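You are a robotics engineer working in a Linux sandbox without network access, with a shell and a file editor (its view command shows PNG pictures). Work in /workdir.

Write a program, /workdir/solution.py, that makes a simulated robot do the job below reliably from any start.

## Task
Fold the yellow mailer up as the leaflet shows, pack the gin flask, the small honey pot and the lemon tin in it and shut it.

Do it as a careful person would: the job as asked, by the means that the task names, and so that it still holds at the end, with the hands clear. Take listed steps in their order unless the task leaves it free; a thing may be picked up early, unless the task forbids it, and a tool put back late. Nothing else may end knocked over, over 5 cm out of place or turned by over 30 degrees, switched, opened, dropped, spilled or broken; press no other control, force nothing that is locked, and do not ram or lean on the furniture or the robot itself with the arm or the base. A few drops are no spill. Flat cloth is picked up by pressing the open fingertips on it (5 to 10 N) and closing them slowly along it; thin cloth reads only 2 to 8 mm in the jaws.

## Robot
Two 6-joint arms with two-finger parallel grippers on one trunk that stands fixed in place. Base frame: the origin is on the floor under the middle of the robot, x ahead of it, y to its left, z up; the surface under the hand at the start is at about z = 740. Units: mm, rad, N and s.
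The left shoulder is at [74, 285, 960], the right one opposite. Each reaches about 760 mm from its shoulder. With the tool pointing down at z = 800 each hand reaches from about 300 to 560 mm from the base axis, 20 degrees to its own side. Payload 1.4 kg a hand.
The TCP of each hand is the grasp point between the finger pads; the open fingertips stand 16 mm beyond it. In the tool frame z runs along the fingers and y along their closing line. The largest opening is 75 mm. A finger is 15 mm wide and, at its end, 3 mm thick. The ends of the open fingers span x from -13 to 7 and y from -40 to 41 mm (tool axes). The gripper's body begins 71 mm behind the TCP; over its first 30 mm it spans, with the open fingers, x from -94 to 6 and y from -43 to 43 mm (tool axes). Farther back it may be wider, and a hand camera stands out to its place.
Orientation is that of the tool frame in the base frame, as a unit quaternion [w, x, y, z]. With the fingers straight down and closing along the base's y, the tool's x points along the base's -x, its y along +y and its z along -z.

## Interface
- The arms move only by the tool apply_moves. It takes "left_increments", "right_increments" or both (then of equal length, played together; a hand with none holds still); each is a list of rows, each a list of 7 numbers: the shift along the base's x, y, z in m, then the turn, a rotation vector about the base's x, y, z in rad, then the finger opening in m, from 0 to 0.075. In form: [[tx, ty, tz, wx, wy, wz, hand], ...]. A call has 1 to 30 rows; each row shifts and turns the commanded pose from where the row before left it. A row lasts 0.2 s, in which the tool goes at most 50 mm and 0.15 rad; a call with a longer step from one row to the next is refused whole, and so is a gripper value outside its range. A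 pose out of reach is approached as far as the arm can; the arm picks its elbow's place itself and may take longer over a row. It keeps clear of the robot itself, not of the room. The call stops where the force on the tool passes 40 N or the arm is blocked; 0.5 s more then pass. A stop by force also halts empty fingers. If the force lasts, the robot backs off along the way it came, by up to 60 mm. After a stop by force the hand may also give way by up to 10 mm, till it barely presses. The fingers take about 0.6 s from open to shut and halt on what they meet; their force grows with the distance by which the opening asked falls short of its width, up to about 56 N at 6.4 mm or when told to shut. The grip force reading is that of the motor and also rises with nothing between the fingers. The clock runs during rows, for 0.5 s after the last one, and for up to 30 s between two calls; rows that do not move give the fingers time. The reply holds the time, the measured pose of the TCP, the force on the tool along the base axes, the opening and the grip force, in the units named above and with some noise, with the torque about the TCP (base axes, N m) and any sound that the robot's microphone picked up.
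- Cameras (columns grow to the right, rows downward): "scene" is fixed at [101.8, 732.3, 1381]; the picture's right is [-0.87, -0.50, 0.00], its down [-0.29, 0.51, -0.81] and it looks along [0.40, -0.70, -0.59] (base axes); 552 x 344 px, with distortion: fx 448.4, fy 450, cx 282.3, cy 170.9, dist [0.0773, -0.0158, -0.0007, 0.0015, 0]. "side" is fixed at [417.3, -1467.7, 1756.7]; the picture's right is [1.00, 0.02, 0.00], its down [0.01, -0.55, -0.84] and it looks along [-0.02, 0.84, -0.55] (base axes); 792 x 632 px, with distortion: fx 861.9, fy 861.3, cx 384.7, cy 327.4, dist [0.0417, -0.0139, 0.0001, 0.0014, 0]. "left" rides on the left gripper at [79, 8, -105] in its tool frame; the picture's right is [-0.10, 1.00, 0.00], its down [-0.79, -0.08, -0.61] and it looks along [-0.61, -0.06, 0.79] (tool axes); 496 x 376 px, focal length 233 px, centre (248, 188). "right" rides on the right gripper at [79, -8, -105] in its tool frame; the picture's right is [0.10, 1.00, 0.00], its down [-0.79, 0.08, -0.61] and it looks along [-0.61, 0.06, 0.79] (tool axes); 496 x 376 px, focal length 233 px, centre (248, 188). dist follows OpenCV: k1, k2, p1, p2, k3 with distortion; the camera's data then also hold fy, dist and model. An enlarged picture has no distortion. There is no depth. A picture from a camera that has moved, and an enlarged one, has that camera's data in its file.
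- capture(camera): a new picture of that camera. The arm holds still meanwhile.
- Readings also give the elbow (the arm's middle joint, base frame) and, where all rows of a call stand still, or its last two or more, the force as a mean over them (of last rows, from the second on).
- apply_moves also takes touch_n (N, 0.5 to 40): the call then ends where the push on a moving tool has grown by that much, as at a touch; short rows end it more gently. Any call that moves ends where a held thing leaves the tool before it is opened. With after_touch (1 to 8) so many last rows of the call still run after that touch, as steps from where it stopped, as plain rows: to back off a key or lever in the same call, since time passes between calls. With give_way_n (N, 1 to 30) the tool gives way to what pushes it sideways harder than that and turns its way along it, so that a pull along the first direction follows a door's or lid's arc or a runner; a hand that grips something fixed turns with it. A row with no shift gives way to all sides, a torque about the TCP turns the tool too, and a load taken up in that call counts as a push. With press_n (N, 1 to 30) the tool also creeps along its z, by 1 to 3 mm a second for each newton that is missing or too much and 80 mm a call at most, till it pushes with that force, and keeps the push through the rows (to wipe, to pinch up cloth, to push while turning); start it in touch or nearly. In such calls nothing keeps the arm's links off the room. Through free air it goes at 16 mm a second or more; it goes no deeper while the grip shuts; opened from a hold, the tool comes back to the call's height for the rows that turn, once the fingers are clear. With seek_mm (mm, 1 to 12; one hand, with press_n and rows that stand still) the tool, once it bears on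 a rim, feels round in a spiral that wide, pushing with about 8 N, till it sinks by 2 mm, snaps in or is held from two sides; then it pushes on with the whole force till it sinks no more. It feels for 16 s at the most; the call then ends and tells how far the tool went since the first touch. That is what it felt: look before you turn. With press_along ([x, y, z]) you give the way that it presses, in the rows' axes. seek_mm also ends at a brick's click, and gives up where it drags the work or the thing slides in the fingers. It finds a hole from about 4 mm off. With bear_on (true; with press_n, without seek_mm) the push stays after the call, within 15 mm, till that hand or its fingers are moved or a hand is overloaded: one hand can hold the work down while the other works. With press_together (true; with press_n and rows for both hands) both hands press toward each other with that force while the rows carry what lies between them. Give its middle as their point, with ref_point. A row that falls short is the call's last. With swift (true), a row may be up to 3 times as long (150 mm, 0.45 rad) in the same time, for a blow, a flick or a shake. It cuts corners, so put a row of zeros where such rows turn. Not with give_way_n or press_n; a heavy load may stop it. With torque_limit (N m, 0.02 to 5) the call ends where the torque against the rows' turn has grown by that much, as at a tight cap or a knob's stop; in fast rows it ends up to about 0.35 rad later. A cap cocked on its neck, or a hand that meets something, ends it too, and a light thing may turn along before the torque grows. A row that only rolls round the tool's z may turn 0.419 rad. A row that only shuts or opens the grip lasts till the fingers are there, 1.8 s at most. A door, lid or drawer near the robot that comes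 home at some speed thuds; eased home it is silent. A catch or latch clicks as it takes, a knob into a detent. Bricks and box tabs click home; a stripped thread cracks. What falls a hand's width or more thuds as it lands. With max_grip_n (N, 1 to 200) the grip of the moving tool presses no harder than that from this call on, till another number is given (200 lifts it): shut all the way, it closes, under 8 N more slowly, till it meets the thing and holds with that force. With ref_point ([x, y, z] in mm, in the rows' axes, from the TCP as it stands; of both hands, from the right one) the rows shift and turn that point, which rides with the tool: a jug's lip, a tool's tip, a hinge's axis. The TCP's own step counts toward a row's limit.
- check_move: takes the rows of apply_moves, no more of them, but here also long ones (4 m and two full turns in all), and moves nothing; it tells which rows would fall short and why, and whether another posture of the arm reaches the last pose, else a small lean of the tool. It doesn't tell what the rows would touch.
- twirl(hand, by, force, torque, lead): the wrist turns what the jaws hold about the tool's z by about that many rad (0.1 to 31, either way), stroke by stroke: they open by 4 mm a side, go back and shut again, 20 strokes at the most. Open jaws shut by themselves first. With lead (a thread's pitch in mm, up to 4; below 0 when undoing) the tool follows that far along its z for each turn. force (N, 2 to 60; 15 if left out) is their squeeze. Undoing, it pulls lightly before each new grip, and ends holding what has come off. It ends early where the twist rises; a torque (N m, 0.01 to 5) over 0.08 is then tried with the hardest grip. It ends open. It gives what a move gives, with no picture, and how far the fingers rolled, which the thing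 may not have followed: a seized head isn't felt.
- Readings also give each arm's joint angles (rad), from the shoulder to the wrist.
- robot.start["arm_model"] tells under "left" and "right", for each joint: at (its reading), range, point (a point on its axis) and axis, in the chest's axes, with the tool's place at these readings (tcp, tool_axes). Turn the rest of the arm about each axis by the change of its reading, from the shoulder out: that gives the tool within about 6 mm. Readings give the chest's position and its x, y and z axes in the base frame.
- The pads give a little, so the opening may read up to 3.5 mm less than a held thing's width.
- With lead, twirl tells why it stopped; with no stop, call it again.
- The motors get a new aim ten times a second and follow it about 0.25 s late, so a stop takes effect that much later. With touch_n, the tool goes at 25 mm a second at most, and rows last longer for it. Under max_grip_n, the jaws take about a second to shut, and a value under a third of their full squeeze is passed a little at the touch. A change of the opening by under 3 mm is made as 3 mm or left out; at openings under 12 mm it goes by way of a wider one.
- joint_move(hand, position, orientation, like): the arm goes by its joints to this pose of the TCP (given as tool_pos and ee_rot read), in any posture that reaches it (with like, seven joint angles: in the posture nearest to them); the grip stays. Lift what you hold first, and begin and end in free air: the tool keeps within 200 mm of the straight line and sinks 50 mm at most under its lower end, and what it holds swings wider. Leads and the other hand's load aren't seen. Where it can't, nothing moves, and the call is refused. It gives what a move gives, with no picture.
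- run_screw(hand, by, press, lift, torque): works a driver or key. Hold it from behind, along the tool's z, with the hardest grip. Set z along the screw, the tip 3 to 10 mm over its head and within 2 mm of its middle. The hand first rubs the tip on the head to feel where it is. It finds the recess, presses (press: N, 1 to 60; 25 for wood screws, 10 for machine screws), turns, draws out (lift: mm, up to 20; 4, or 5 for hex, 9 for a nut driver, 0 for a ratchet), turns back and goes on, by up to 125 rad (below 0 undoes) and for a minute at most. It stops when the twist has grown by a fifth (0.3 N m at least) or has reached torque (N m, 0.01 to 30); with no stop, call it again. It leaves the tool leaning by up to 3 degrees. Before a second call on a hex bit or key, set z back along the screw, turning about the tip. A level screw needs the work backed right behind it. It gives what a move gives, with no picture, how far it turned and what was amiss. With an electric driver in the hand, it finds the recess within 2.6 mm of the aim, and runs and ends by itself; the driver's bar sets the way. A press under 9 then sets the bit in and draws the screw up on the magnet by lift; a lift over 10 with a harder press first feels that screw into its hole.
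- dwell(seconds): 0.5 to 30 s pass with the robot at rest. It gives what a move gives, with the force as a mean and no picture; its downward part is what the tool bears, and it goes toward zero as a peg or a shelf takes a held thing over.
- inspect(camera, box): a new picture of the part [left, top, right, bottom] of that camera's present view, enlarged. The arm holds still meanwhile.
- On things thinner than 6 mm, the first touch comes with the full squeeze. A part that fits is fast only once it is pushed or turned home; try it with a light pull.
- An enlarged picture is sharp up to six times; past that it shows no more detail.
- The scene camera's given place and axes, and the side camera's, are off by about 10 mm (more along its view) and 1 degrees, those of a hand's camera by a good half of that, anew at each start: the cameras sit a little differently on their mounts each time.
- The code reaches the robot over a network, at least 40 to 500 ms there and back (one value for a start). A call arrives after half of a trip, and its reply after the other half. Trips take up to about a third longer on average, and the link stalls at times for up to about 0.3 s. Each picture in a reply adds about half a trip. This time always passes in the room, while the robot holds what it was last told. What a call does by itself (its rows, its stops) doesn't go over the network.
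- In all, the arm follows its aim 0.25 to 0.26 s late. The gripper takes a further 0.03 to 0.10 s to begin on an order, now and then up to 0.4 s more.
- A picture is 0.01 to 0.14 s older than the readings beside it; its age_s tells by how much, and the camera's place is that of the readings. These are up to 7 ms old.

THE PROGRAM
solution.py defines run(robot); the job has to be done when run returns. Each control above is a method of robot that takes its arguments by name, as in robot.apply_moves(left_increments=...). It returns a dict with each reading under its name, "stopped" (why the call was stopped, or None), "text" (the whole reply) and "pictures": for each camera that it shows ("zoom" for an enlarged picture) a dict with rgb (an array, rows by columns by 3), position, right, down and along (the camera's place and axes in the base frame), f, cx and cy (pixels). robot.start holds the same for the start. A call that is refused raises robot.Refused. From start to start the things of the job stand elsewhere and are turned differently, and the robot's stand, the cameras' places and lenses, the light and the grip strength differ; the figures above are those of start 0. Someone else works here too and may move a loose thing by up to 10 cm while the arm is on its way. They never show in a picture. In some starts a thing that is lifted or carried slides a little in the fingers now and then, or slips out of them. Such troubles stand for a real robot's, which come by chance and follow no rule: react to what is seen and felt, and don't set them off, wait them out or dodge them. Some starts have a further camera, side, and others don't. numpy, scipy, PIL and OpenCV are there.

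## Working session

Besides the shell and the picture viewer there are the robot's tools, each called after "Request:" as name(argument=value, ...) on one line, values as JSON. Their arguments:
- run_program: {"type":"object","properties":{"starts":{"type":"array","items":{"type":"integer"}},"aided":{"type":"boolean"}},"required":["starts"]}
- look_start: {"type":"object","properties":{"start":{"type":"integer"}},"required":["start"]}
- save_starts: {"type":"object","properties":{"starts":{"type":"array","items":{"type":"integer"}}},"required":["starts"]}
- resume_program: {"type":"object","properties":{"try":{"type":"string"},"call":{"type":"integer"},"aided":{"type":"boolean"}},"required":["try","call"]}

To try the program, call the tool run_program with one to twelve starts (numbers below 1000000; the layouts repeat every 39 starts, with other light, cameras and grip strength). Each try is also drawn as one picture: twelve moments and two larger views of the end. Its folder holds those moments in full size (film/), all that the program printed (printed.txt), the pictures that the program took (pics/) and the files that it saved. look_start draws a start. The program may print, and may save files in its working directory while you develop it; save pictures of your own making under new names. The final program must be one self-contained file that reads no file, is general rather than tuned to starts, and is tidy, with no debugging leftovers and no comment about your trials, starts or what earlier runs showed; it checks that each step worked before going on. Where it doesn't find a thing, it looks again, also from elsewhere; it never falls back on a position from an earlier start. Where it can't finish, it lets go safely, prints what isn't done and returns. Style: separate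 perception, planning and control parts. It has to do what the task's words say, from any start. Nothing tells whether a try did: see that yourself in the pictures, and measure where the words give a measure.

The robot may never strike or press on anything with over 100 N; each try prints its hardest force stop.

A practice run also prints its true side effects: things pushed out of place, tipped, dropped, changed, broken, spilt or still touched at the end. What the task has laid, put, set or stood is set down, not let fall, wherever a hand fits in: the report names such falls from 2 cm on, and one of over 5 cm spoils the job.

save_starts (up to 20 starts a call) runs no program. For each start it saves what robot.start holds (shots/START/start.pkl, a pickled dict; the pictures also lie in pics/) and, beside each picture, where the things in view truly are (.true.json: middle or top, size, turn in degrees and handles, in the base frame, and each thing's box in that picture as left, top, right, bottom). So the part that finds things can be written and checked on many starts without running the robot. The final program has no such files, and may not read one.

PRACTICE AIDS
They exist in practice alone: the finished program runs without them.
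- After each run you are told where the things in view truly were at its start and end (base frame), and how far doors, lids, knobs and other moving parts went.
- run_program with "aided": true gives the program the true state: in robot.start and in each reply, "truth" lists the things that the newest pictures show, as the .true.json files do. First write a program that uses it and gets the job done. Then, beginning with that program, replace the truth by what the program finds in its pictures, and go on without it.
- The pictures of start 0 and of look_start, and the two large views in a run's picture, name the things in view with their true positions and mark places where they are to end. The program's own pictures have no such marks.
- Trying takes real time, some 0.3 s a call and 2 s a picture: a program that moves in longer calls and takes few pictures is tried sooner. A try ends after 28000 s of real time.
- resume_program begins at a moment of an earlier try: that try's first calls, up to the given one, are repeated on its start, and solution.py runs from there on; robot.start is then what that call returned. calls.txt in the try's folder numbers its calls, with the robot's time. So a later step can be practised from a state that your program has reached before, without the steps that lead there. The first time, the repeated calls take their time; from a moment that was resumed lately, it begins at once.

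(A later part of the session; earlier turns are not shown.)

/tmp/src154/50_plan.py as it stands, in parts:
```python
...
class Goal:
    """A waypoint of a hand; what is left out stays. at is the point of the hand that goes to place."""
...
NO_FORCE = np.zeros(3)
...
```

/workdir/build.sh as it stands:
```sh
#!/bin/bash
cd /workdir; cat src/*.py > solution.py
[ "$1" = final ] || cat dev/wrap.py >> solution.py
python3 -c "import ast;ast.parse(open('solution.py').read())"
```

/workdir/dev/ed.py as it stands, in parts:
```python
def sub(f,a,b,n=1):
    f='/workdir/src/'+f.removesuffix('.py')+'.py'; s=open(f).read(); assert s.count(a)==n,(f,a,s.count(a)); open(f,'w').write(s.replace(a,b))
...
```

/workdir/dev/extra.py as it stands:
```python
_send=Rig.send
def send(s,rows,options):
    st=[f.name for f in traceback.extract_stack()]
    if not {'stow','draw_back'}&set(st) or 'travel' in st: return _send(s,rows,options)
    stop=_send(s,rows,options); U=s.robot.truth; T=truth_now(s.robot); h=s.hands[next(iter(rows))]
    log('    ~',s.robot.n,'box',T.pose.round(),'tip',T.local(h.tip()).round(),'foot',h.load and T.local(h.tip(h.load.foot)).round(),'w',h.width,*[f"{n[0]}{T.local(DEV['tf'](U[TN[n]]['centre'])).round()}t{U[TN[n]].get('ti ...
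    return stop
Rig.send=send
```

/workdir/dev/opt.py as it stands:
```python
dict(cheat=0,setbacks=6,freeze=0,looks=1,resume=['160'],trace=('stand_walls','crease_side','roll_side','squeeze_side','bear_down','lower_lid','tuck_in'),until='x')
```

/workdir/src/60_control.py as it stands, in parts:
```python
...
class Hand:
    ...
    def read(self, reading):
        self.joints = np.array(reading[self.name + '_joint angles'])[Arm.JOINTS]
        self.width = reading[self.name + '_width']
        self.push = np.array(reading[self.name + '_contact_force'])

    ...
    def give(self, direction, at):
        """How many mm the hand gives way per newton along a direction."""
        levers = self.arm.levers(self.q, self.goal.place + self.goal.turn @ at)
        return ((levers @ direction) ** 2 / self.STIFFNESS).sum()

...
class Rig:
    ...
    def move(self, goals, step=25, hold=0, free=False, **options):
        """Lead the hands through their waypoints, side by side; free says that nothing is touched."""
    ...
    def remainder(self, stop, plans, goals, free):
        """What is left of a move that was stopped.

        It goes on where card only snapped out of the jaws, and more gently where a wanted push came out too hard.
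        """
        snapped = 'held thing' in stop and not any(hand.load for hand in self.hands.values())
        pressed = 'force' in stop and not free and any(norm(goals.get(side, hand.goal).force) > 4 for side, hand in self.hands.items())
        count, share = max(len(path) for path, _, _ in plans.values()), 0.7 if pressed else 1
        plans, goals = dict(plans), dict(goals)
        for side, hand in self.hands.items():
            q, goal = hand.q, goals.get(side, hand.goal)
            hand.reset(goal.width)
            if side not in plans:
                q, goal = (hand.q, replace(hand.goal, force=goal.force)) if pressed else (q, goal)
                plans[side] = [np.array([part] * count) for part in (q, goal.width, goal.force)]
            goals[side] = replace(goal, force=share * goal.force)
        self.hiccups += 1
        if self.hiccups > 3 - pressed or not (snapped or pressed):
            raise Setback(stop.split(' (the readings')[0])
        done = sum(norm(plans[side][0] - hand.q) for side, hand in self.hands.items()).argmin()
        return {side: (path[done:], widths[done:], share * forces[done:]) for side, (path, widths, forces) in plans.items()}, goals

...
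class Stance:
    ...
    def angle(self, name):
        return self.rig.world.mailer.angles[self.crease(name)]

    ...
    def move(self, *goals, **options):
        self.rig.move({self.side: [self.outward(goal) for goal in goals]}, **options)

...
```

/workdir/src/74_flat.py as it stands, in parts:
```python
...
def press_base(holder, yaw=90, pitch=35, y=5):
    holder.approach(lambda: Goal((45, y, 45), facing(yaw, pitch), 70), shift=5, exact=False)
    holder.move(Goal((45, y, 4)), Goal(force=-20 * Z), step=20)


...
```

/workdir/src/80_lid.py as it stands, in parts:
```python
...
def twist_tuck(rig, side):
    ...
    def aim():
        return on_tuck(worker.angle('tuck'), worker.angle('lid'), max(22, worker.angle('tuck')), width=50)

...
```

```bash
cd /workdir; sed -n 1,12p runs/160_start218/log.txt | cut -c1-260; cat dev/ed.py; sed -n 300,467p src/60_control.py
```

```text
44 SURVEY [ 380.  -169.7    7.7] [ 191.  728. -606.  492.] [array([494.3,  62.9])] flask:[434. 366.]e4 pot:[ 556. -226.]e2 tin:[ 399. -418.]e3
44 DO park s=1 n=pot g=[15. 25.] t=[ 480. -375.] y=15.0 1.1s
 62 v22 STOCK q0.97 [ 380. -170.    8.] err[-0.8  0.1  0. ]  |  
62 DO crease_ear s=1 e=-1 f=-1 w=1 p=0 b=[ 0 35  5] 0.8s
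  64 v23 look press_base l q0.96/96 d[-0.3 -0.   0.2] tip[ 0.1 -0.   0.2] err[-1.1  0.1  0.3] 
65 STOP in row 7 (left hand): the arm was blocked (hand on something outsid [] press_base:2055<crease_ear:2086
PRINT Setback while trying to crease the first ear: stopped in row 7 (left hand): the arm was blocked (hand on something outside); the commanded pose is now the measured one.
   at ['crease_ear:2086', 'press_base:2055', 'move:1830', 'move:1535'] 
 75 v25 STOCK q0.97 [ 380. -169.    8.] err[-0.5  0.4  0. ]  |  
75 DO crease_ear s=1 e=-1 f=-1 w=1 p=0 b=[ 0 35  5] 0.7s
  77 v26 look press_base l q0.89/99 d[-0.   0.1  0.2] tip[ 0.  -0.   0.2] err[-0.5  0.5  0.1] 
78 STOP in row 7 (left hand): the arm was blocked (hand on something outsid [] press_base:2055<crease_ear:2086
def sub(f,a,b,n=1):
    f='/workdir/src/'+f.removesuffix('.py')+'.py'; s=open(f).read(); assert s.count(a)==n,(f,a,s.count(a)); open(f,'w').write(s.replace(a,b))
def cut(f,a,b,new):
    f='/workdir/src/'+f.removesuffix('.py')+'.py'; s=open(f).read(); i=s.index(a); j=s.index(b,i) if b else len(s); open(f,'w').write(s[:i]+new+s[j:])
    MARGINS, NEARER = ((0.035, 3), (0.05, 6), (0.07, 10)), (0, 10)

    def __init__(self, rig, pose=None, things=(), caution=2):
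        world = rig.world
        self.world = replace(world, mailer=world.mailer.at(*(world.mailer.pose if pose is None else pose)), packed=dict(world.packed),
                             things={name: thing for name, thing in world.things.items() if name in things})
        self.hands, self.heard, self.trace = {side: copy.copy(hand) for side, hand in rig.hands.items()}, '', []
        self.ROOM, self.SPARE = self.MARGINS[rig.caution % 3 if pose is None else caution]
        self.expect(self.world.mailer)
        for side, hand in self.hands.items() if pose is not None else ():
            hand.goal = resting(side)
            hand.q = hand.arm.solve(hand.goal.place, hand.goal.turn)[0]

    def passes(self, skill):
        try:
            skill(self)
        except Infeasible:
            return False
        return True

    def swept(self):
        """Spheres round all that came low over the counter: x, y, z, radius."""
        parts = [np.insert(part.rim(), 3, 8, 1) if isinstance(part, Mailer) else part for part in self.trace]
        spheres = np.vstack(parts)
        return spheres[spheres[:, 2] - spheres[:, 3] < TABLE + 60]

    def route(self, router, start, end):
        return [end]

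    def travel(self, side, goal):
        count = len(self.trace)
        super().travel(side, goal)
        self.trace[count] = self.trace[count][-len(RADII):]

    def play(self, plans, goals, hold, free, options):
        for side, (path, widths, _) in plans.items():
            hand = self.hands[side]
            hand.q, hand.goal = path[-1], goals[side]
            centres = hand.spheres(path, widths).reshape(-1, 3)
            self.trace.append(np.column_stack([centres, np.tile(RADII, len(path))]))

    def expect(self, mailer):
        self.world.mailer = mailer
        self.trace.append(mailer)

    def pose(self, side):
        return self.hands[side].goal.place, self.hands[side].goal.turn

    def settle(self, side, tolerance=None):
        pass

    def look(self, side, unsure, shift=None, free=None):
        pass

    def spot(self, side, name):
        return 0

    def confirm(self, condition):
        return True


class Stance:
    """One hand at one end of the mailer.

    Skills are written in the mailer's frame, for its right end. A stance mirrors them to the
    left end, and with flip from front to back.
    """

    def __init__(self, rig, side, end=None, flip=1):
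        self.rig, self.side, self.end, self.flip, self.hand = rig, side, end or side, flip, rig.hands[side]
        self.handed = vec(1, self.end * flip, 1)

    @property
    def frame(self):
        return self.rig.world.mailer.turn * [self.end, self.flip, 1]

    @property
    def now(self):
        """The hand's last waypoint."""
        goal, frame = self.hand.goal, self.frame
        return Goal((goal.place - self.rig.world.mailer.centre) @ frame, frame.T @ goal.turn * self.handed, goal.width)

    def lag(self):
        """The way from the hand to its last waypoint."""
        return (self.hand.goal.place - self.rig.pose(self.side)[0]) @ self.frame

    def outward(self, goal):
        """A waypoint of this stance in the base frame."""
        frame, centre = self.frame, self.rig.world.mailer.centre
        maps = dict(place=lambda v: centre + frame @ v, turn=lambda v: frame @ v * self.handed,
                    force=lambda v: frame @ v, at=lambda v: v * self.handed)
        return replace(goal, **{key: f(getattr(goal, key)) for key, f in maps.items() if getattr(goal, key) is not None})

    def crease(self, name):
        if self.flip < 0:
            name = name.replace('front', 'back') if 'front' in name else name.replace('back', 'front')
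        return name if name in PANELS else name + ENDS[self.end]

    def angle(self, name):
        return self.rig.world.mailer.angles[self.crease(name)]

    def expect(self, angles):
        self.rig.expect(self.rig.world.mailer.bent({self.crease(name): angle for name, angle in angles.items()}))

    def look(self, unsure=(), shift=3., free=False):
        self.rig.look(self.side, {self.crease(name): doubt for name, doubt in dict(unsure).items()}, shift, free)

    def choose(self, *options):
        self.rig.choose(self.side, [{self.crease(name): angle for name, angle in option.items()} for option in options])

    def move(self, *goals, **options):
        self.rig.move({self.side: [self.outward(goal) for goal in goals]}, **options)

    def travel(self, goal):
        self.rig.travel(self.side, self.outward(goal))

    def approach(self, aim, unsure=(), shift=3., exact=True):
        """Travel to the waypoint that aim() gives and look; if exact, stand where it then is."""
        self.stand_off(self.travel, aim())
        self.look(unsure, shift, free=True)
        if exact:
            self.stand_off(partial(self.move, free=True), aim())
            self.rig.settle(self.side)

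    def stand_off(self, go, goal):
        """Go to a waypoint short of the work; where there is no room for that, stand a little nearer to it."""
        for nearer in self.rig.NEARER[:-1]:
            with contextlib.suppress(Infeasible):
                return go(goal.back(-nearer))
        return go(goal.back(-self.rig.NEARER[-1]))

    def pinch(self, low, high, what):
        """Shut the fingers and make sure by their opening that they hold something."""
        self.move(Goal(width=0), hold=3, max_grip_n=200)
        self.rig.require(low < self.hand.width < high, f'the fingers missed {what}')

    def release(self, width, distance):
        self.move(Goal(width=width, force=NO_FORCE), hold=2)
        self.stand_off(self.move, self.now.back(distance))

    def keep_clear(self, goals, panels, fingers=True):
        blocks = [block for block in self.rig.world.mailer.blocks() if block.name.startswith(panels)]
        self.rig.keep_clear(self.side, [self.outward(goal) for goal in goals], blocks, fingers)

    def follow(self, steps, force=0., most=16., within=np.inf):
        """Push through waypoints, each with its direction, as hard as it takes to keep up with them.

        The last one is repeated a few times while the hand is not within so many mm of it.
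        """
        for count, (goal, direction) in enumerate(steps + steps[-1:] * 3, 1):
            self.move(replace(goal, force=force * direction), step=6)
            force = np.clip(force + 0.8 * self.shortfall(goal, direction), 0, most)
            if count >= len(steps) and self.lag() @ direction < within:
                break
        return force

    def shortfall(self, goal, direction):
        """How much more push along a direction it would have taken to get to this waypoint."""
        at = NO_FORCE if goal.at is None else goal.at * self.handed
        lag = (self.outward(goal).place - self.hand.tip(at)) @ self.frame @ direction
        return lag / self.hand.give(self.frame @ direction, at)


def together(rig, moves, **options):
    """Move both hands at once; moves gives the waypoints for each stance."""
    rig.move({stance.side: [stance.outward(goal) for goal in goals] for stance, goals in moves.items()}, **options)
```

```bash
cd /workdir; cat > /tmp/e1.py <<'E'
exec(open('/workdir/dev/ed.py').read())
sub('60_control',"pressed = 'force' in stop and not free and any(","pressed = ('force' in stop or 'blocked' in stop) and not free and any(")
sub('74_flat',"""    holder.move(Goal((45, y, 4)), Goal(force=-20 * Z), step=20)
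""","""    weight = min(20, 105 / holder.hand.give(Z, NO_FORCE))
    holder.move(Goal((45, y, 4)), Goal(force=-weight * Z), step=20)
""")
sub('80_lid',"max(22, worker.angle('tuck'))","max(10, worker.angle('tuck'))")
E
python3 /tmp/e1.py; cat dev/wrap.py | head -150; cat sum.sh
```

```text
# ---- development wrapper (not part of the final program) ----
import pickle, time, traceback, os, sys
np.set_printoptions(precision=1, suppress=True, linewidth=220)
exec(open('/workdir/dev/hooks.py').read())
#!/bin/bash
for d in runs/$1_start*; do echo "== ${d##*start} $(grep STOCK $d/log.txt | tail -1 | sed 's/.*|//; s/front=.*iL=[0-9]*//' | cut -c1-120) | $(tail -2 $d/log.txt | grep -o 'Not done.*')"; grep "PRINT Setb" $d/log.txt | cut -c31-150 | uniq -c | head -5; done
```

```bash
cd /workdir; cat dev/hooks.py | cut -c1-200; grep -n "class Goal" -A32 src/*.py | cut -c1-170
```

```text
exec(open('/workdir/dev/truth.py').read())
LOG=[None]; DATA={'views':[],'moves':[],'fits':[]}; DEV={'tf':None}
OPT=eval(open('/workdir/dev/opt.py').read())
def log(*a):
    if LOG[0] is None: LOG[0]=open('log.txt','w')
    print_(*a,file=LOG[0],flush=True)
import builtins; print_=builtins.print
def print(*a): log('PRINT',*a)
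class Spy:
    def __init__(s,r): s.r=r; s.start=r.start; s.Refused=r.Refused; s.last=r.start; s.n=0; s.truth={}; s.fresh={}; s.note(r.start)
    def note(s,r): s.fresh={t['name']:t for t in r.get('truth',[])}; s.truth.update(s.fresh)
    def __getattr__(s,k):
        def f(**kw):
            s.n+=1; r=getattr(s.r,k)(**kw); s.last=r; s.note(r)
            if r.get('stopped') or 'short by' in r['text']: log(s.n,'STOP',(r['stopped'] or '')[8:75],[l[l.rfind('('):] for l in r['text'].split('\n') if 'short by' in l][:1],caller()); DATA['moves'].
            for l in r['text'].split('\n'):
                if l.startswith('heard'): log(s.n,l)
            return r
        return f
def caller():
    return '<'.join(f'{f.name}:{f.lineno}' for f in traceback.extract_stack()[::-1] if f.name in globals() and f.name not in('caller','run','view','look','log','together','play','_run') and f.name[0]!
def ab(n): return {'front ear':'fe','back ear':'be','outer':'o','top':'t','inner':'i','wing':'w'}.get(n[:-1],n[:-1])+n[-1]
def truth_now(spy):
    T=spy.truth
    if 'yellow mailer' not in T or DEV['tf'] is None: return None
    M=true_mailer(T); F=spy.fresh; num=0j
    for n,t in F.items():
        if n in SHORT and PANELS[SHORT[n]][0]=='base': num+=complex(t['pivot'][0]-M.x,t['pivot'][1]-M.y)*complex(*PANELS[SHORT[n]][1][:2]).conjugate()
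    if abs(num): M.yaw+=0.5*wrap(np.degrees(np.angle(num))-M.yaw)
    p=DEV['tf'](M.centre); return M.at(p[0],p[1],M.yaw+DEV['dy'])
def compare(rig,tol=5):
    T=truth_now(rig.robot); M=rig.world.mailer
    if T is None: return ''
    fresh={SHORT[n] for n in rig.robot.fresh if n in SHORT}
    return 'err%s '%np.r_[T.local(M.centre)[:2],wrap(M.yaw-T.yaw)]+' '.join(f'{ab(n)}={M.angles[n]:.0f}/{T.angles[n]:.0f}' for n in CREASES if n in fresh and abs(M.angles[n]-T.angles[n])>tol)
def state(rig,names=None):
    T=truth_now(rig.robot)
    if T is None: T=rig.world.mailer
    return ' '.join(f'{ab(n)}={a:.0f}' for n,a in T.angles.items() if (abs(a)>2.5 if names is None else ab(n) in names))
def cheat(rig):
    T=truth_now(rig.robot)
    if T is not None and OPT.get('cheat'):
        rig.world.mailer.angles.update({SHORT[n]:t['now'] for n,t in rig.robot.fresh.items() if n in SHORT})
        if OPT['cheat']>1: rig.world.mailer=rig.world.mailer.at(*T.pose)
_view=Rig.view
def view(s,side,picture=None):
    picture=picture or s.robot.capture(camera=NAMES[side])['pictures'][NAMES[side]]
    v=_view(s,side,picture); T=truth_now(s.robot); M=s.world.mailer
    pic={k:(cv2.imencode('.png',a)[1] if k=='rgb' else a) for k,a in picture.items()}
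    DATA['views'].append(dict(side=side,pic=pic,width=v.width,slack=s.hands[side].slack.copy(),other=v.obstacles,T=T and (*T.pose,T.angles),M=M and (*M.pose,dict(M.angles)),
        things={n:(t.x,t.y,t.yaw,t.floor) for n,t in s.world.things.items()},tt={n:(*DEV['tf'](s.robot.truth[t]['centre']),s.robot.truth[t]['yaw']+90+DEV['dy'],s.robot.truth[t].get('tilt')) for n,t in
        cal=s.hands[side].calibration.value.copy(),n=s.robot.n,who=caller())); return v
Rig.view=view
_Fit=Fit.__init__
def fit_init(s,*a,**k): _Fit(s,*a,**k); DEV['fit']=s
Fit.__init__=fit_init
_look=Rig.look
def look(s,side,unsure,shift=3.,free=False):
    before=s.world.mailer; tip=s.hands[side].tip()
    try: _look(s,side,unsure,shift,free)
    finally:
        f=DEV['fit']; log(f"  {s.robot.n} v{len(DATA['views'])-1} look {caller().split('<')[0].split(':')[0][:10]} {NAMES[side][0]} q{f.quality:.2f}/{f.expected} d{np.r_[before.local(f.mailer.centre)[
Rig.look=look
_play=Rig.play
def play(s,plans,goals,hold,free,options):
    _play(s,plans,goals,hold,free,options); st=[f for f in traceback.extract_stack()[::-1] if f.name in globals() and f.name not in('play','together')]
    DATA.setdefault('cmd',[]).extend((s.robot.n,k,free,h.command.copy(),h.joints.copy(),h.push,s.robot.last[h.name+'_wrist_torque'],h.goal.force,h.goal.place-h.tip(),st[0].name) for k,h in s.hands.ite
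    if any(f.name==OPT.get('stop') for f in st): raise Enough
    if (st[0].name in OPT.get('trace',()) or st[0].name=='follow' and st[1].name in OPT.get('trace',())) and not free:
        M=s.world.mailer; T=truth_now(s.robot) or M; old=DEV.setdefault('ang',{}); ch={n:a for n,a in T.angles.items() if abs(a-old.get(n,0))>=OPT.get('fine',1.5)}; old.update(ch)
        box=np.r_[M.local(T.centre)[:2],wrap(T.yaw-M.yaw)]; mv=norm(box-old.get('box',0))>2
        if mv: old['box']=box
        I=lambda v:','.join('%.0f'%a for a in v)
        log('  .',s.robot.n,st[0].name[:8],*[f"{NAMES[k][0]} {I(M.local(s.hands[k].tip()))} lag {I((s.hands[k].goal.place-s.hands[k].tip())@M.turn)} w{s.hands[k].width:.1f}" for k in plans],'box '+I(b
        for m in 'RL' if OPT.get('tab') else '':
            r=np.radians(np.cumsum([T.angles[k+m] for k in('outer','top','inner')]))
            if r[2]>4.4 and {'R':1,'L':-1}[m] not in M.locked: log('      tab x%.2f z%.2f'%(93.3+np.dot([58,6.9,58.8],np.cos(r)),np.dot([58,6.9,58.8],np.sin(r))),'grip',*[s.robot.last.get(NAMES[k]+'_g
Rig.play=play
_calibrate=calibrate
def calibrate(m,views):
    m=_calibrate(m,views); spy=DEV['spy']
    if m and 'yellow mailer' in spy.truth:
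        T=true_mailer(spy.truth,True); DEV['frame']=(m.centre,T.centre,m.yaw-T.yaw); frame()
    return m
def frame():
    a,b,dy=DEV['frame']; DEV['dy']=dy; DEV['tf']=lambda p:a+about(Z,dy)@(vec(*p)-b)
def describe(k): return k.func.__name__+' '+' '.join(f'{a[0]}={np.round(b[-1]) if a=="poses" else np.round([b.x,b.y]) if a=="target" else np.round(b) if isinstance(b,(tuple,float)) else b}' for a,b in
def save(rig):
    w=rig.world; d=dict(mailer=(*w.mailer.pose,w.mailer.angles,w.mailer.locked),things=[vars(t) for t in w.things.values()],fixtures=[vars(b) for b in w.fixtures],counter=w.counter,done=w.packed,frame
        hands={s:({k:v for k,v in vars(h).items() if k not in('arm','calibration','goal')},vars(h.goal),(h.calibration.value,h.calibration.information)) for s,h in rig.hands.items()},base=DEV.get('bas
    pickle.dump(d,open(f's{rig.robot.n}.pkl','wb')); DATA['world']=d
def restore(rig,f):
    d=pickle.load(open(f,'rb')); rig.world=World(Mailer(*d['mailer']),{t['name']:Thing(**t) for t in d['things']},[Block(**b) for b in d['fixtures']],d['counter'],d['done'])
    if len(d['mailer'])==4: rig.world.mailer.locked=tuple(e for e,m in ENDS.items() if d['mailer'][3]['top'+m]+d['mailer'][3]['inner'+m]>160)
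    for s,(a,g,c) in d['hands'].items(): h=rig.hands[s]; vars(h).update(a); h.goal=Goal(**g); h.calibration.value,h.calibration.information=c
    rig.robot.truth={**d['truth'],**rig.robot.truth}
    if d['frame']: DEV['frame']=d['frame']; frame()
class Enough(BaseException): pass
_plan=plan
def plan(rig,work):
    save(rig); t=time.process_time()
    if work.name==OPT.get('until') or DEV.get('setbacks',0)>=OPT.get('setbacks',99): raise Enough
    k=_plan(rig,work); log(f'{rig.robot.n} DO',describe(k),'%.1fs'%(time.process_time()-t)); return k
_survey=survey
def survey(rig):
    if rig.robot.start['clock']>5:
        import glob
        def off(f):
            try: d=pickle.load(open(f,'rb'))
            except Exception: return 9
            return sum(norm(d['hands'][k][0]['joints']-rig.hands[k].joints) for k in NAMES)
        f=min([f for r in OPT['resume'] for f in glob.glob(f'/workdir/runs/{r}*/s*.pkl')],key=off); log('RESUME',f,'%.4f'%off(f))
        restore(rig,f); rig.robot.n=int(f.split('/s')[-1][:-4])
    else:
        _survey(rig); w=rig.world; log(rig.robot.n,'SURVEY',w.mailer.pose,vec(*w.counter),[(b.centre-b.turn@b.half)[:2] for b in w.fixtures[2:]],things(rig))
def things(rig):
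    T=rig.robot.truth
    return ' '.join(f"{n}:{t.foot[:2].round()}"+(f"e{norm((t.foot-DEV['tf'](T[TN[n]]['centre']))[:2]):.0f}" if DEV['tf'] and TN[n] in T else '') for n,t in rig.world.things.items())
def inbox(rig):
    T=truth_now(rig.robot); U=rig.robot.truth
    return ' '.join(f"{n}{T.local(DEV['tf'](U[TN[n]]['centre'])).round()}"+(f"y{wrap(U[TN[n]]['yaw']+90+DEV['dy']-T.yaw):.0f}" if n=='flask' else '')+('' if TN[n] in rig.robot.fresh else '?') for n in
_take_stock=take_stock
def take_stock(rig):
    _take_stock(rig); f=DEV['fit']; log(f" {rig.robot.n} v{len(DATA['views'])-1} STOCK q{f.quality:.2f}",rig.world.mailer.pose.round(),compare(rig),'|',state(rig,None if len(rig.world.mailer.locked)<2
_let_go=let_go
def let_go(rig):
    DEV['setbacks']=DEV.get('setbacks',0)+1; log('   at',[f'{f.name}:{f.lineno}' for f in traceback.extract_tb(sys.exc_info()[2])][1:5],state(rig))
    if DEV['setbacks']>=OPT.get('setbacks',99) and OPT.get('freeze'): raise Enough
    _let_go(rig)
if OPT.get("extra"): exec(open("/workdir/dev/extra.py").read())
_run=run
def run(robot):
    t=time.process_time(); spy=DEV['spy']=Spy(robot)
    try: _run(spy)
    except Enough: pass
    except Exception: log(traceback.format_exc()[-1500:])
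    log('END calls',spy.n,'cpu %.0f'%(time.process_time()-t),'clock',spy.last.get('clock')); pickle.dump(DATA,open('data.pkl','wb'))
src/50_plan.py:254:class Goal:
src/50_plan.py-255-    """A waypoint of a hand; what is left out stays. at is the point of the hand that goes to place."""
src/50_plan.py-256-    place: np.ndarray = None
src/50_plan.py-257-    turn: np.ndarray = None
src/50_plan.py-258-    width: float = None
src/50_plan.py-259-    force: np.ndarray = None
src/50_plan.py-260-    at: np.ndarray = None
src/50_plan.py-261-
src/50_plan.py-262-    def __post_init__(self):
src/50_plan.py-263-        for name in ('place', 'force', 'at'):
src/50_plan.py-264-            if getattr(self, name) is not None:
src/50_plan.py-265-                setattr(self, name, np.asarray(getattr(self, name), float))
src/50_plan.py-266-
src/50_plan.py-267-    def after(self, last):
src/50_plan.py-268-        """This waypoint in full, for the point between the fingertips."""
src/50_plan.py-269-        turn = last.turn if self.turn is None else self.turn
src/50_plan.py-270-        place = last.place if self.place is None else self.place - (0 if self.at is None else turn @ self.at)
src/50_plan.py-271-        return Goal(place, turn, last.width if self.width is None else self.width,
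src/50_plan.py-272-                    last.force if self.force is None else self.force)
src/50_plan.py-273-
src/50_plan.py-274-    def moved(self, shift, **changes):
src/50_plan.py-275-        return replace(self, place=self.place + shift, **changes)
src/50_plan.py-276-
src/50_plan.py-277-    def back(self, distance, **changes):
src/50_plan.py-278-        """The same waypoint, drawn back along the fingers."""
src/50_plan.py-279-        return self.moved(-distance * self.turn[:, 2], **changes)
src/50_plan.py-280-
src/50_plan.py-281-    def swung(self, point, axis, degrees, **changes):
src/50_plan.py-282-        turn = about(axis, degrees)
src/50_plan.py-283-        return replace(self, place=point + turn @ (self.place - point), turn=turn @ self.turn, **changes)
src/50_plan.py-284-
src/50_plan.py-285-
src/50_plan.py-286-NO_FORCE = np.zeros(3)
```

```bash
cd /workdir; echo "dict(cheat=0,setbacks=1,freeze=1,looks=1,resume=['160'],trace=('twist_tuck','pinch','release'),until='fold a wing in')" > dev/opt.py; ./build.sh; sed -n 157,161p runs/160_start210/log.txt | cut -c1-220
```

```text
562 DO twist_tuck s=1 0.1s
  564 v119 look pinch_wing l q0.92/210 d[ 0.7  2.2 -0.8] tip[-0.2 -0.4 -0.1] err[ 2.2  2.1 -1.1] 
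  569 v120 look twist_tuck r q0.90/167 d[-1.8 -1.3  0.8] tip[1.  0.6 0.2] err[ 0.4 -0.2  0.3] 
 582 v122 STOCK q0.94 [408.  10. -90.] err[ 2.5 -0.2  0. ]  | lid=0 tuck=44 wR=41 wL=40 flask[17. 19. 12.]y177 pot[ 36. -29.  18.] tin[-49. -14.  10.]
582 DO fold_wing s=1 0.1s
```

Request:
resume_program(try="160_start210", call=562, aided=true)

```text
start 210: the program ran to its end; ended at 1307 s after 20 calls; force stops 0; side effects: none; picture: runs/161_start210/film.png
truly, at the start (base frame, mm): yellow mailer middle [337.0, 66.0, 741.0], turned -115.0 degrees; gin flask middle [336.0, 398.0, 751.0], turned 106.0 degrees; yellow mailer inside top [341.0, 64.0, 743.0], turned -115.0 degrees; small honey pot middle [316.0, -317.0, 756.0], turned 111.0 degrees; lemon tin middle [388.0, -194.0, 749.0], turned 87.0 degrees; yellow mailer right back ear middle [362.0, -72.0, 741.0], turned to 0.0 degrees (shut 90.0, open 0.0); yellow mailer right lid wing middle [442.0, -98.0, 741.0], turned to 0.0 degrees (shut 90.0, open 0.0); yellow mailer right inner wall middle [257.0, -103.0, 741.0], turned to 0.0 degrees (shut 90.0, open 0.0); yellow mailer right wall top middle [271.0, -74.0, 741.0], turned to 0.0 degrees (shut 90.0, open 0.0); yellow mailer right outer wall middle [284.0, -45.0, 741.0], turned to -0.0 degrees (shut 90.0, open 0.0); yellow mailer front wall middle [262.0, 101.0, 741.0], turned to 0.0 degrees (shut 90.0, open 0.0); yellow mailer left front ear middle [312.0, 203.0, 741.0], turned to -0.0 degrees (shut 90.0, open 0.0); yellow mailer left outer wall middle [390.0, 176.0, 741.0], turned to -0.0 degrees (shut 90.0, open 0.0); yellow mailer back wall middle [412.0, 30.0, 741.0], turned to -0.0 degrees (shut 90.0, open 0.0); yellow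 mailer lid middle [486.0, -5.0, 741.0], turned to -0.0 degrees (shut 90.0, open 0.0); yellow mailer left wall top middle [403.0, 205.0, 741.0], turned to 0.0 degrees (shut 90.0, open 0.0)
truly, at the end (base frame, mm): yellow mailer middle [411.0, 19.0, 741.0], turned -91.0 degrees; gin flask middle [434.0, 1.0, 754.0], turned -1.0 degrees; yellow mailer inside top [415.0, 19.0, 743.0], turned -91.0 degrees; small honey pot middle [386.0, -18.0, 759.0], turned 66.0 degrees; lemon tin middle [401.0, 67.0, 752.0], turned 69.0 degrees; yellow mailer left lid wing middle [453.0, 117.0, 853.0], turned to 40.5 degrees (shut 90.0, open 0.0); yellow mailer right lid wing middle [451.0, -79.0, 853.0], turned to 40.9 degrees (shut 90.0, open 0.0); yellow mailer tuck flap middle [448.0, 19.0, 923.0], turned to 43.8 degrees (shut 90.0, open 0.0); yellow mailer left wall top middle [412.0, 109.0, 800.0], turned to 81.9 degrees (shut 90.0, open 0.0); yellow mailer right wall top middle [410.0, -71.0, 800.0], turned to 80.4 degrees (shut 90.0, open 0.0); yellow mailer left front ear middle [382.0, 110.0, 769.0], turned to 89.5 degrees (shut 90.0, open 0.0); yellow mailer right front ear middle [380.0, -71.0, 769.0], turned to 89.5 degrees (shut 90.0, open 0.0); yellow mailer left outer wall middle [412.0, 113.0, 771.0], turned to 89.6 degrees (shut 90.0, open 0.0); yellow mailer left inner wall middle [412.0, 105.0, 772.0], turned to 97.3 degrees (shut 90.0, open 0.0); yellow mailer right outer wall middle [410.0, -74.0, 771.0], turned to 89.6 degrees (shut 90.0, open 0.0); yellow mailer right inner wall middle [410.0, -67.0, 772.0], turned to 98.8 degrees (shut 90.0, open 0.0)
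truly, parts that move: yellow mailer right back ear turns from 90 (shut) to 0 (open) degrees: 0 at the start, 0 to 172 on the way, 89.5 at the end; yellow mailer right lid wing turns from 90 (shut) to 0 (open) degrees: 0 at the start, -1.3 to 55.5 on the way, 40.9 at the end; yellow mailer right inner wall turns from 90 (shut) to 0 (open) degrees: 0 at the start, 0 to 110.6 on the way, 98.8 at the end; yellow mailer right wall top turns from 90 (shut) to 0 (open) degrees: 0 at the start, 0 to 98.6 on the way, 80.4 at the end; yellow mailer right outer wall turns from 90 (shut) to 0 (open) degrees: -0 at the start, -0 to 90.6 on the way, 89.6 at the end; yellow mailer front wall turns from 90 (shut) to 0 (open) degrees: 0 at the start, 0 to 92.6 on the way, 89.5 at the end; yellow mailer left front ear turns from 90 (shut) to 0 (open) degrees: -0 at the start, -0 to 172 on the way, 89.5 at the end; yellow mailer left outer wall turns from 90 (shut) to 0 (open) degrees: -0 at the start, -0.1 to 90.5 on the way, 89.6 at the end
```

```bash
cd /workdir; cut -c1-200 runs/161_start210/log.txt; grep -n "class Rehearsal" -B3 -A3 src/60_control.py; grep -n "def on_panel" -A14 src/50_plan.py
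```

```text
RESUME /workdir/runs/160_start210/s562.pkl 0.0020
562 DO twist_tuck s=1 0.1s
  564 v0 look pinch_wing l q0.94/209 d[-0.   2.3 -1. ] tip[-0.1 -0.3  0. ] err[ 1.5  2.1 -1.3] 
  569 v1 look twist_tuck r q0.83/152 d[-0.8 -1.6  0.8] tip[ 0.5  0.7 -0.2] err[ 0.7 -0.4  0.1] 
  . 571 twist_tu r 36,55,197 lag 2,-0,-3 w50.0  front=90 back=90 feR=90 beR=90 oR=90 tR=80 iR=99 wR=41 feL=90 beL=90 oL=90 tL=82 iL=97 wL=40
  . 572 twist_tu r 38,53,194 lag 0,1,0 w2.2 box 0,2,1 tuck=9
  . 573 twist_tu r 37,28,180 lag 1,-1,-1 w2.2 l -96,45,122 lag 0,-3,-0 w2.2 box -5,1,-0 tuck=60 wL=43
  . 574 twist_tu r 37,28,179 lag 1,-1,-1 w50.5  tuck=44
  . 575 twist_tu r 53,-8,201 lag 1,-1,-2 w50.5 
  . 576 twist_tu l -97,45,122 lag 1,-3,0 w26.2  wL=40
  . 577 twist_tu l -124,17,143 lag -1,-2,0 w26.2 
 582 v3 STOCK q0.94 [406.  11. -91.] err[ 1.7  0.  -0. ] wL=46/40 | lid=0 tuck=44 wR=41 wL=40 flask[18. 23. 12.]y180 pot[ 37. -24.  18.] tin[-48. -11.  10.]
END calls 582 cpu 1 clock None
292-        self.require(gaps.min() > self.GAP + self.SPARE / 3, 'the hand has no room', Infeasible)
293-
294-
295:class Rehearsal(Rig):
296-    """Goes through a skill without moving, to learn whether it can be done and what room it takes.
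297-
298-    Margins are wider for a pose that the mailer has yet to be slid to.
302:def on_panel(name, angles, point, along, camera, **rest):
303-    """Fingertips at a point of a panel's flat coordinates, with the fingers and the camera in its plane."""
304-    turn, origin = folded(name, angles)
305-    return Goal(origin + turn @ vec(*point), turn @ axes(vec(*along, 0), vec(*camera, 0)), **rest)
306-
307-
308-def outside_of(name, angles, point, gap=CARD / 2):
309-    """A point just off a panel's outer face, and the direction that folds the panel further."""
310-    turn, origin = folded(name, angles)
311-    return origin + turn @ vec(*point, -gap), turn[:, 2]
312-
313-
314-def round_crease(crease, y, angle, radius, inward=0., onward=0., gap=0., **rest):
315-    """A fingertip on an arc about a crease along y, pushing toward the crease and along the arc."""
316-    out, ahead = vec(cos(angle), 0, sin(angle)), vec(-sin(angle), 0, cos(angle))
```

```bash
cd /workdir; echo "dict(cheat=0,setbacks=6,freeze=0,looks=1,resume=['160'],trace=('stand_walls','crease_side','roll_side','squeeze_side','bear_down','lower_lid','tuck_in'),until='x')" > dev/opt.py; ./build.sh; OMP_NUM_THREADS=1 timeout 500 python3 dev/sim.py q 23 24 25 2>&1 | tail -8 | cut -c1-200
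```

```text
23 rows 6499 cpu 10 n 27 slides 7 parks 2 [402.   0. -90.] 
24 rows 6944 cpu 17 n 30 slides 10 parks 2 [402.   0. -80.] 
25 rows 6282 cpu 9 n 25 slides 7 parks 0 [402. -50. -90.] 
```

Request:
run_program(starts=[218,219,220,221,222,223,224,225,226,227,228,229], aided=true)

```text
start 218: the program ran to its end; ended at 1783 s after 766 calls; force stops 0; side effects: none; picture: runs/162_start218/film.png
truly, at the start (base frame, mm): yellow mailer middle [393.0, -169.0, 741.0], turned 8.0 degrees; gin flask middle [443.0, 370.0, 751.0], turned 154.0 degrees; yellow mailer inside top [392.0, -165.0, 743.0], turned 8.0 degrees; small honey pot middle [570.0, -225.0, 756.0], turned 102.0 degrees; lemon tin middle [413.0, -420.0, 749.0], turned 49.0 degrees; yellow mailer left lid wing middle [267.0, -20.0, 741.0], turned to 0.0 degrees (shut 90.0, open 0.0); yellow mailer left front ear middle [292.0, -266.0, 741.0], turned to -0.0 degrees (shut 90.0, open 0.0); yellow mailer front wall middle [404.0, -251.0, 741.0], turned to 0.0 degrees (shut 90.0, open 0.0); yellow mailer tuck flap middle [358.0, 71.0, 741.0], turned to -0.0 degrees (shut 90.0, open 0.0); yellow mailer lid middle [369.0, -6.0, 741.0], turned to -0.0 degrees (shut 90.0, open 0.0); yellow mailer left outer wall middle [271.0, -186.0, 741.0], turned to -0.0 degrees (shut 90.0, open 0.0); yellow mailer left wall top middle [239.0, -191.0, 741.0], turned to -0.0 degrees (shut 90.0, open 0.0); yellow mailer left back ear middle [269.0, -104.0, 741.0], turned to 0.0 degrees (shut 90.0, open 0.0); yellow mailer left inner wall middle [208.0, -195.0, 741.0], turned to -0.0 degrees (shut 90.0, open 0.0); yellow mailer back wall middle [381.0, -87.0, 741.0], turned to -0.0 degrees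 (shut 90.0, open 0.0); yellow mailer right front ear middle [517.0, -234.0, 741.0], turned to -0.0 degrees (shut 90.0, open 0.0)
truly, at the end (base frame, mm): yellow mailer middle [421.0, 4.0, 741.0], turned -88.0 degrees; yellow mailer inside top [425.0, 4.0, 743.0], turned -88.0 degrees; small honey pot middle [394.0, -35.0, 759.0], turned 87.0 degrees; lemon tin middle [411.0, 53.0, 752.0], turned 36.0 degrees; yellow mailer left wall top middle [418.0, 94.0, 800.0], turned to 81.8 degrees (shut 90.0, open 0.0); yellow mailer right wall top middle [424.0, -86.0, 800.0], turned to 81.3 degrees (shut 90.0, open 0.0); yellow mailer right front ear middle [394.0, -87.0, 769.0], turned to 89.5 degrees (shut 90.0, open 0.0); yellow mailer left front ear middle [387.0, 93.0, 769.0], turned to 89.5 degrees (shut 90.0, open 0.0); yellow mailer right lid wing middle [425.0, -77.0, 776.0], turned to 92.0 degrees (shut 90.0, open 0.0); yellow mailer left lid wing middle [419.0, 84.0, 776.0], turned to 93.6 degrees (shut 90.0, open 0.0); yellow mailer right outer wall middle [425.0, -90.0, 771.0], turned to 89.6 degrees (shut 90.0, open 0.0); yellow mailer left outer wall middle [418.0, 97.0, 771.0], turned to 89.6 degrees (shut 90.0, open 0.0); yellow mailer right inner wall middle [424.0, -83.0, 772.0], turned to 97.9 degrees (shut 90.0, open 0.0); yellow mailer left inner wall middle [418.0, 90.0, 772.0], turned to 97.4 degrees (shut 90.0, open 0.0); yellow mailer left back ear middle [448.0, 95.0, 769.0], turned to 89.5 degrees (shut 90.0, open 0.0); yellow mailer right back ear middle [454.0, -85.0, 769.0], turned to 89.5 degrees (shut 90.0, open 0.0)
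truly, parts that move: yellow mailer left lid wing turns from 90 (shut) to 0 (open) degrees: 0 at the start, 0 to 172 on the way, 93.6 at the end; yellow mailer left front ear turns from 90 (shut) to 0 (open) degrees: -0 at the start, -0 to 172 on the way, 89.5 at the end; yellow mailer front wall turns from 90 (shut) to 0 (open) degrees: 0 at the start, -0.2 to 92.5 on the way, 89.3 at the end; yellow mailer tuck flap turns from 90 (shut) to 0 (open) degrees: -0 at the start, -0 to 125.7 on the way, 88.2 at the end; yellow mailer lid turns from 90 (shut) to 0 (open) degrees: -0 at the start, -2 to 91.4 on the way, 91.3 at the end; yellow mailer left outer wall turns from 90 (shut) to 0 (open) degrees: -0 at the start, -0 to 90.5 on the way, 89.6 at the end; yellow mailer left wall top turns from 90 (shut) to 0 (open) degrees: -0 at the start, -0 to 99.3 on the way, 81.8 at the end; yellow mailer left back ear turns from 90 (shut) to 0 (open) degrees: 0 at the start, 0 to 172 on the way, 89.5 at the end

start 219: the program ran to its end; ended at 1897 s after 811 calls; force stops 1, the hardest at 40 N; side effects: none; picture: runs/162_start219/film.png
truly, at the start (base frame, mm): yellow mailer middle [314.0, -152.0, 741.0], turned -75.0 degrees; gin flask middle [384.0, 244.0, 751.0], turned -179.0 degrees; yellow mailer inside top [318.0, -151.0, 743.0], turned -75.0 degrees; small honey pot middle [394.0, -502.0, 756.0], turned -44.0 degrees; lemon tin middle [537.0, -316.0, 749.0], turned -7.0 degrees; yellow mailer left outer wall middle [282.0, -34.0, 741.0], turned to -0.0 degrees (shut 90.0, open 0.0); yellow mailer left wall top middle [274.0, -3.0, 741.0], turned to 0.0 degrees (shut 90.0, open 0.0); yellow mailer right inner wall middle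 [362.0, -332.0, 741.0], turned to 0.0 degrees (shut 90.0, open 0.0); yellow mailer right wall top middle [354.0, -302.0, 741.0], turned to 0.0 degrees (shut 90.0, open 0.0); yellow mailer left inner wall middle [265.0, 28.0, 741.0], turned to 0.0 degrees (shut 90.0, open 0.0); yellow mailer right outer wall middle [346.0, -270.0, 741.0], turned to -0.0 degrees (shut 90.0, open 0.0); yellow mailer left front ear middle [205.0, -64.0, 741.0], turned to -0.0 degrees (shut 90.0, open 0.0); yellow mailer right front ear middle [264.0, -283.0, 741.0], turned to -0.0 degrees (shut 90.0, open 0.0); yellow mailer left back ear middle [363.0, -21.0, 741.0], turned to 0.0 degrees (shut 90.0, open 0.0); yellow mailer right back ear middle [422.0, -241.0, 741.0], turned to 0.0 degrees (shut 90.0, open 0.0); yellow mailer front wall middle [234.0, -174.0, 741.0], turned to 0.0 degrees (shut 90.0, open 0.0)
truly, at the end (base frame, mm): yellow mailer middle [393.0, 14.0, 741.0], turned -88.0 degrees; gin flask middle [416.0, -4.0, 754.0], turned 0.0 degrees; small honey pot middle [369.0, -26.0, 759.0], turned -59.0 degrees; lemon tin middle [381.0, 61.0, 752.0], turned -20.0 degrees; yellow mailer left wall top middle [389.0, 104.0, 800.0], turned to 82.5 degrees (shut 90.0, open 0.0); yellow mailer right wall top middle [397.0, -76.0, 800.0], turned to 78.0 degrees (shut 90.0, open 0.0); yellow mailer left front ear middle [359.0, 103.0, 769.0], turned to 89.5 degrees (shut 90.0, open 0.0); yellow mailer right front ear middle [366.0, -78.0, 769.0], turned to 89.5 degrees (shut 90.0, open 0.0); yellow mailer left lid wing middle [391.0, 94.0, 776.0], turned to 94.0 degrees (shut 90.0, open 0.0); yellow mailer left outer wall middle [389.0, 107.0, 771.0], turned to 89.6 degrees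 (shut 90.0, open 0.0); yellow mailer right lid wing middle [397.0, -67.0, 776.0], turned to 92.1 degrees (shut 90.0, open 0.0); yellow mailer left inner wall middle [390.0, 100.0, 772.0], turned to 96.7 degrees (shut 90.0, open 0.0); yellow mailer right outer wall middle [397.0, -80.0, 771.0], turned to 89.6 degrees (shut 90.0, open 0.0); yellow mailer right inner wall middle [397.0, -73.0, 772.0], turned to 101.1 degrees (shut 90.0, open 0.0); yellow mailer left back ear middle [419.0, 105.0, 769.0], turned to 89.5 degrees (shut 90.0, open 0.0); yellow mailer right back ear middle [427.0, -75.0, 769.0], turned to 89.5 degrees (shut 90.0, open 0.0)
truly, parts that move: yellow mailer left outer wall turns from 90 (shut) to 0 (open) degrees: -0 at the start, -0 to 90.6 on the way, 89.6 at the end; yellow mailer left wall top turns from 90 (shut) to 0 (open) degrees: 0 at the start, 0 to 99.6 on the way, 82.5 at the end; yellow mailer right inner wall turns from 90 (shut) to 0 (open) degrees: 0 at the start, 0 to 112.1 on the way, 101.1 at the end; yellow mailer right wall top turns from 90 (shut) to 0 (open) degrees: 0 at the start, 0 to 88 on the way, 78 at the end; yellow mailer left inner wall turns from 90 (shut) to 0 (open) degrees: 0 at the start, 0 to 108.5 on the way, 96.7 at the end; yellow mailer right outer wall turns from 90 (shut) to 0 (open) degrees: -0 at the start, -0.1 to 90.5 on the way, 89.6 at the end; yellow mailer left front ear turns from 90 (shut) to 0 (open) degrees: -0 at the start, -0 to 172 on the way, 89.5 at the end; yellow mailer right front ear turns from 90 (shut) to 0 (open) degrees: -0 at the start, -0 to 172 on the way, 89.5 at the end

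start 220: the program ran to its end; ended at 1581 s after 676 calls; force stops 0; side effects: none; picture: runs/162_start220/film.png
truly, at the start (base frame, mm): yellow mailer middle [331.0, -172.0, 741.0], turned -89.0 degrees; gin flask middle [286.0, 160.0, 751.0], turned 114.0 degrees; yellow mailer inside top [335.0, -172.0, 743.0], turned -89.0 degrees; small honey pot middle [444.0, -496.0, 756.0], turned 71.0 degrees; lemon tin middle [279.0, -503.0, 749.0], turned -50.0 degrees; yellow mailer left front ear middle [249.0, -60.0, 741.0], turned to -0.0 degrees (shut 90.0, open 0.0); yellow mailer left wall top middle [330.0, -18.0, 741.0], turned to 0.0 degrees (shut 90.0, open 0.0); yellow mailer left inner wall middle [330.0, 14.0, 741.0], turned to 0.0 degrees (shut 90.0, open 0.0); yellow mailer left outer wall middle [330.0, -50.0, 741.0], turned to -0.0 degrees (shut 90.0, open 0.0); yellow mailer left back ear middle [412.0, -58.0, 741.0], turned to 0.0 degrees (shut 90.0, open 0.0); yellow mailer front wall middle [249.0, -173.0, 741.0], turned to 0.0 degrees (shut 90.0, open 0.0); yellow mailer right inner wall middle [333.0, -359.0, 741.0], turned to 0.0 degrees (shut 90.0, open 0.0); yellow mailer right wall top middle [333.0, -327.0, 741.0], turned to 0.0 degrees (shut 90.0, open 0.0); yellow mailer back wall middle [415.0, -172.0, 741.0], turned to -0.0 degrees (shut 90.0, open 0.0); yellow mailer right outer wall middle [333.0, -295.0, 741.0], turned to -0.0 degrees (shut 90.0, open 0.0); yellow mailer right front ear middle [251.0, -287.0, 741.0], turned to -0.0 degrees (shut 90.0, open 0.0)
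truly, at the end (base frame, mm): yellow mailer middle [404.0, -36.0, 741.0], turned -93.0 degrees; gin flask middle [426.0, -52.0, 754.0], turned -3.0 degrees; yellow mailer inside top [408.0, -36.0, 743.0], turned -93.0 degrees; small honey pot middle [376.0, -72.0, 759.0], turned 52.0 degrees; yellow mailer right wall top middle [400.0, -126.0, 800.0], turned to 80.9 degrees (shut 90.0, open 0.0); yellow mailer left wall top middle [408.0, 55.0, 800.0], turned to 80.9 degrees (shut 90.0, open 0.0); yellow mailer left front ear middle [377.0, 56.0, 769.0], turned to 89.5 degrees (shut 90.0, open 0.0); yellow mailer right lid wing middle [401.0, -117.0, 776.0], turned to 90.2 degrees (shut 90.0, open 0.0); yellow mailer right outer wall middle [400.0, -129.0, 771.0], turned to 89.6 degrees (shut 90.0, open 0.0); yellow mailer left lid wing middle [408.0, 45.0, 776.0], turned to 92.9 degrees (shut 90.0, open 0.0); yellow mailer left outer wall middle [408.0, 58.0, 771.0], turned to 89.6 degrees (shut 90.0, open 0.0); yellow mailer right inner wall middle [400.0, -122.0, 772.0], turned to 98.3 degrees (shut 90.0, open 0.0); yellow mailer left inner wall middle [408.0, 51.0, 772.0], turned to 98.4 degrees (shut 90.0, open 0.0); yellow mailer left back ear middle [438.0, 53.0, 769.0], turned to 89.5 degrees (shut 90.0, open 0.0); yellow mailer lid middle [404.0, -36.0, 797.0], turned to 91.3 degrees (shut 90.0, open 0.0); yellow mailer front wall middle [350.0, -33.0, 770.0], turned to 89.2 degrees (shut 90.0, open 0.0)
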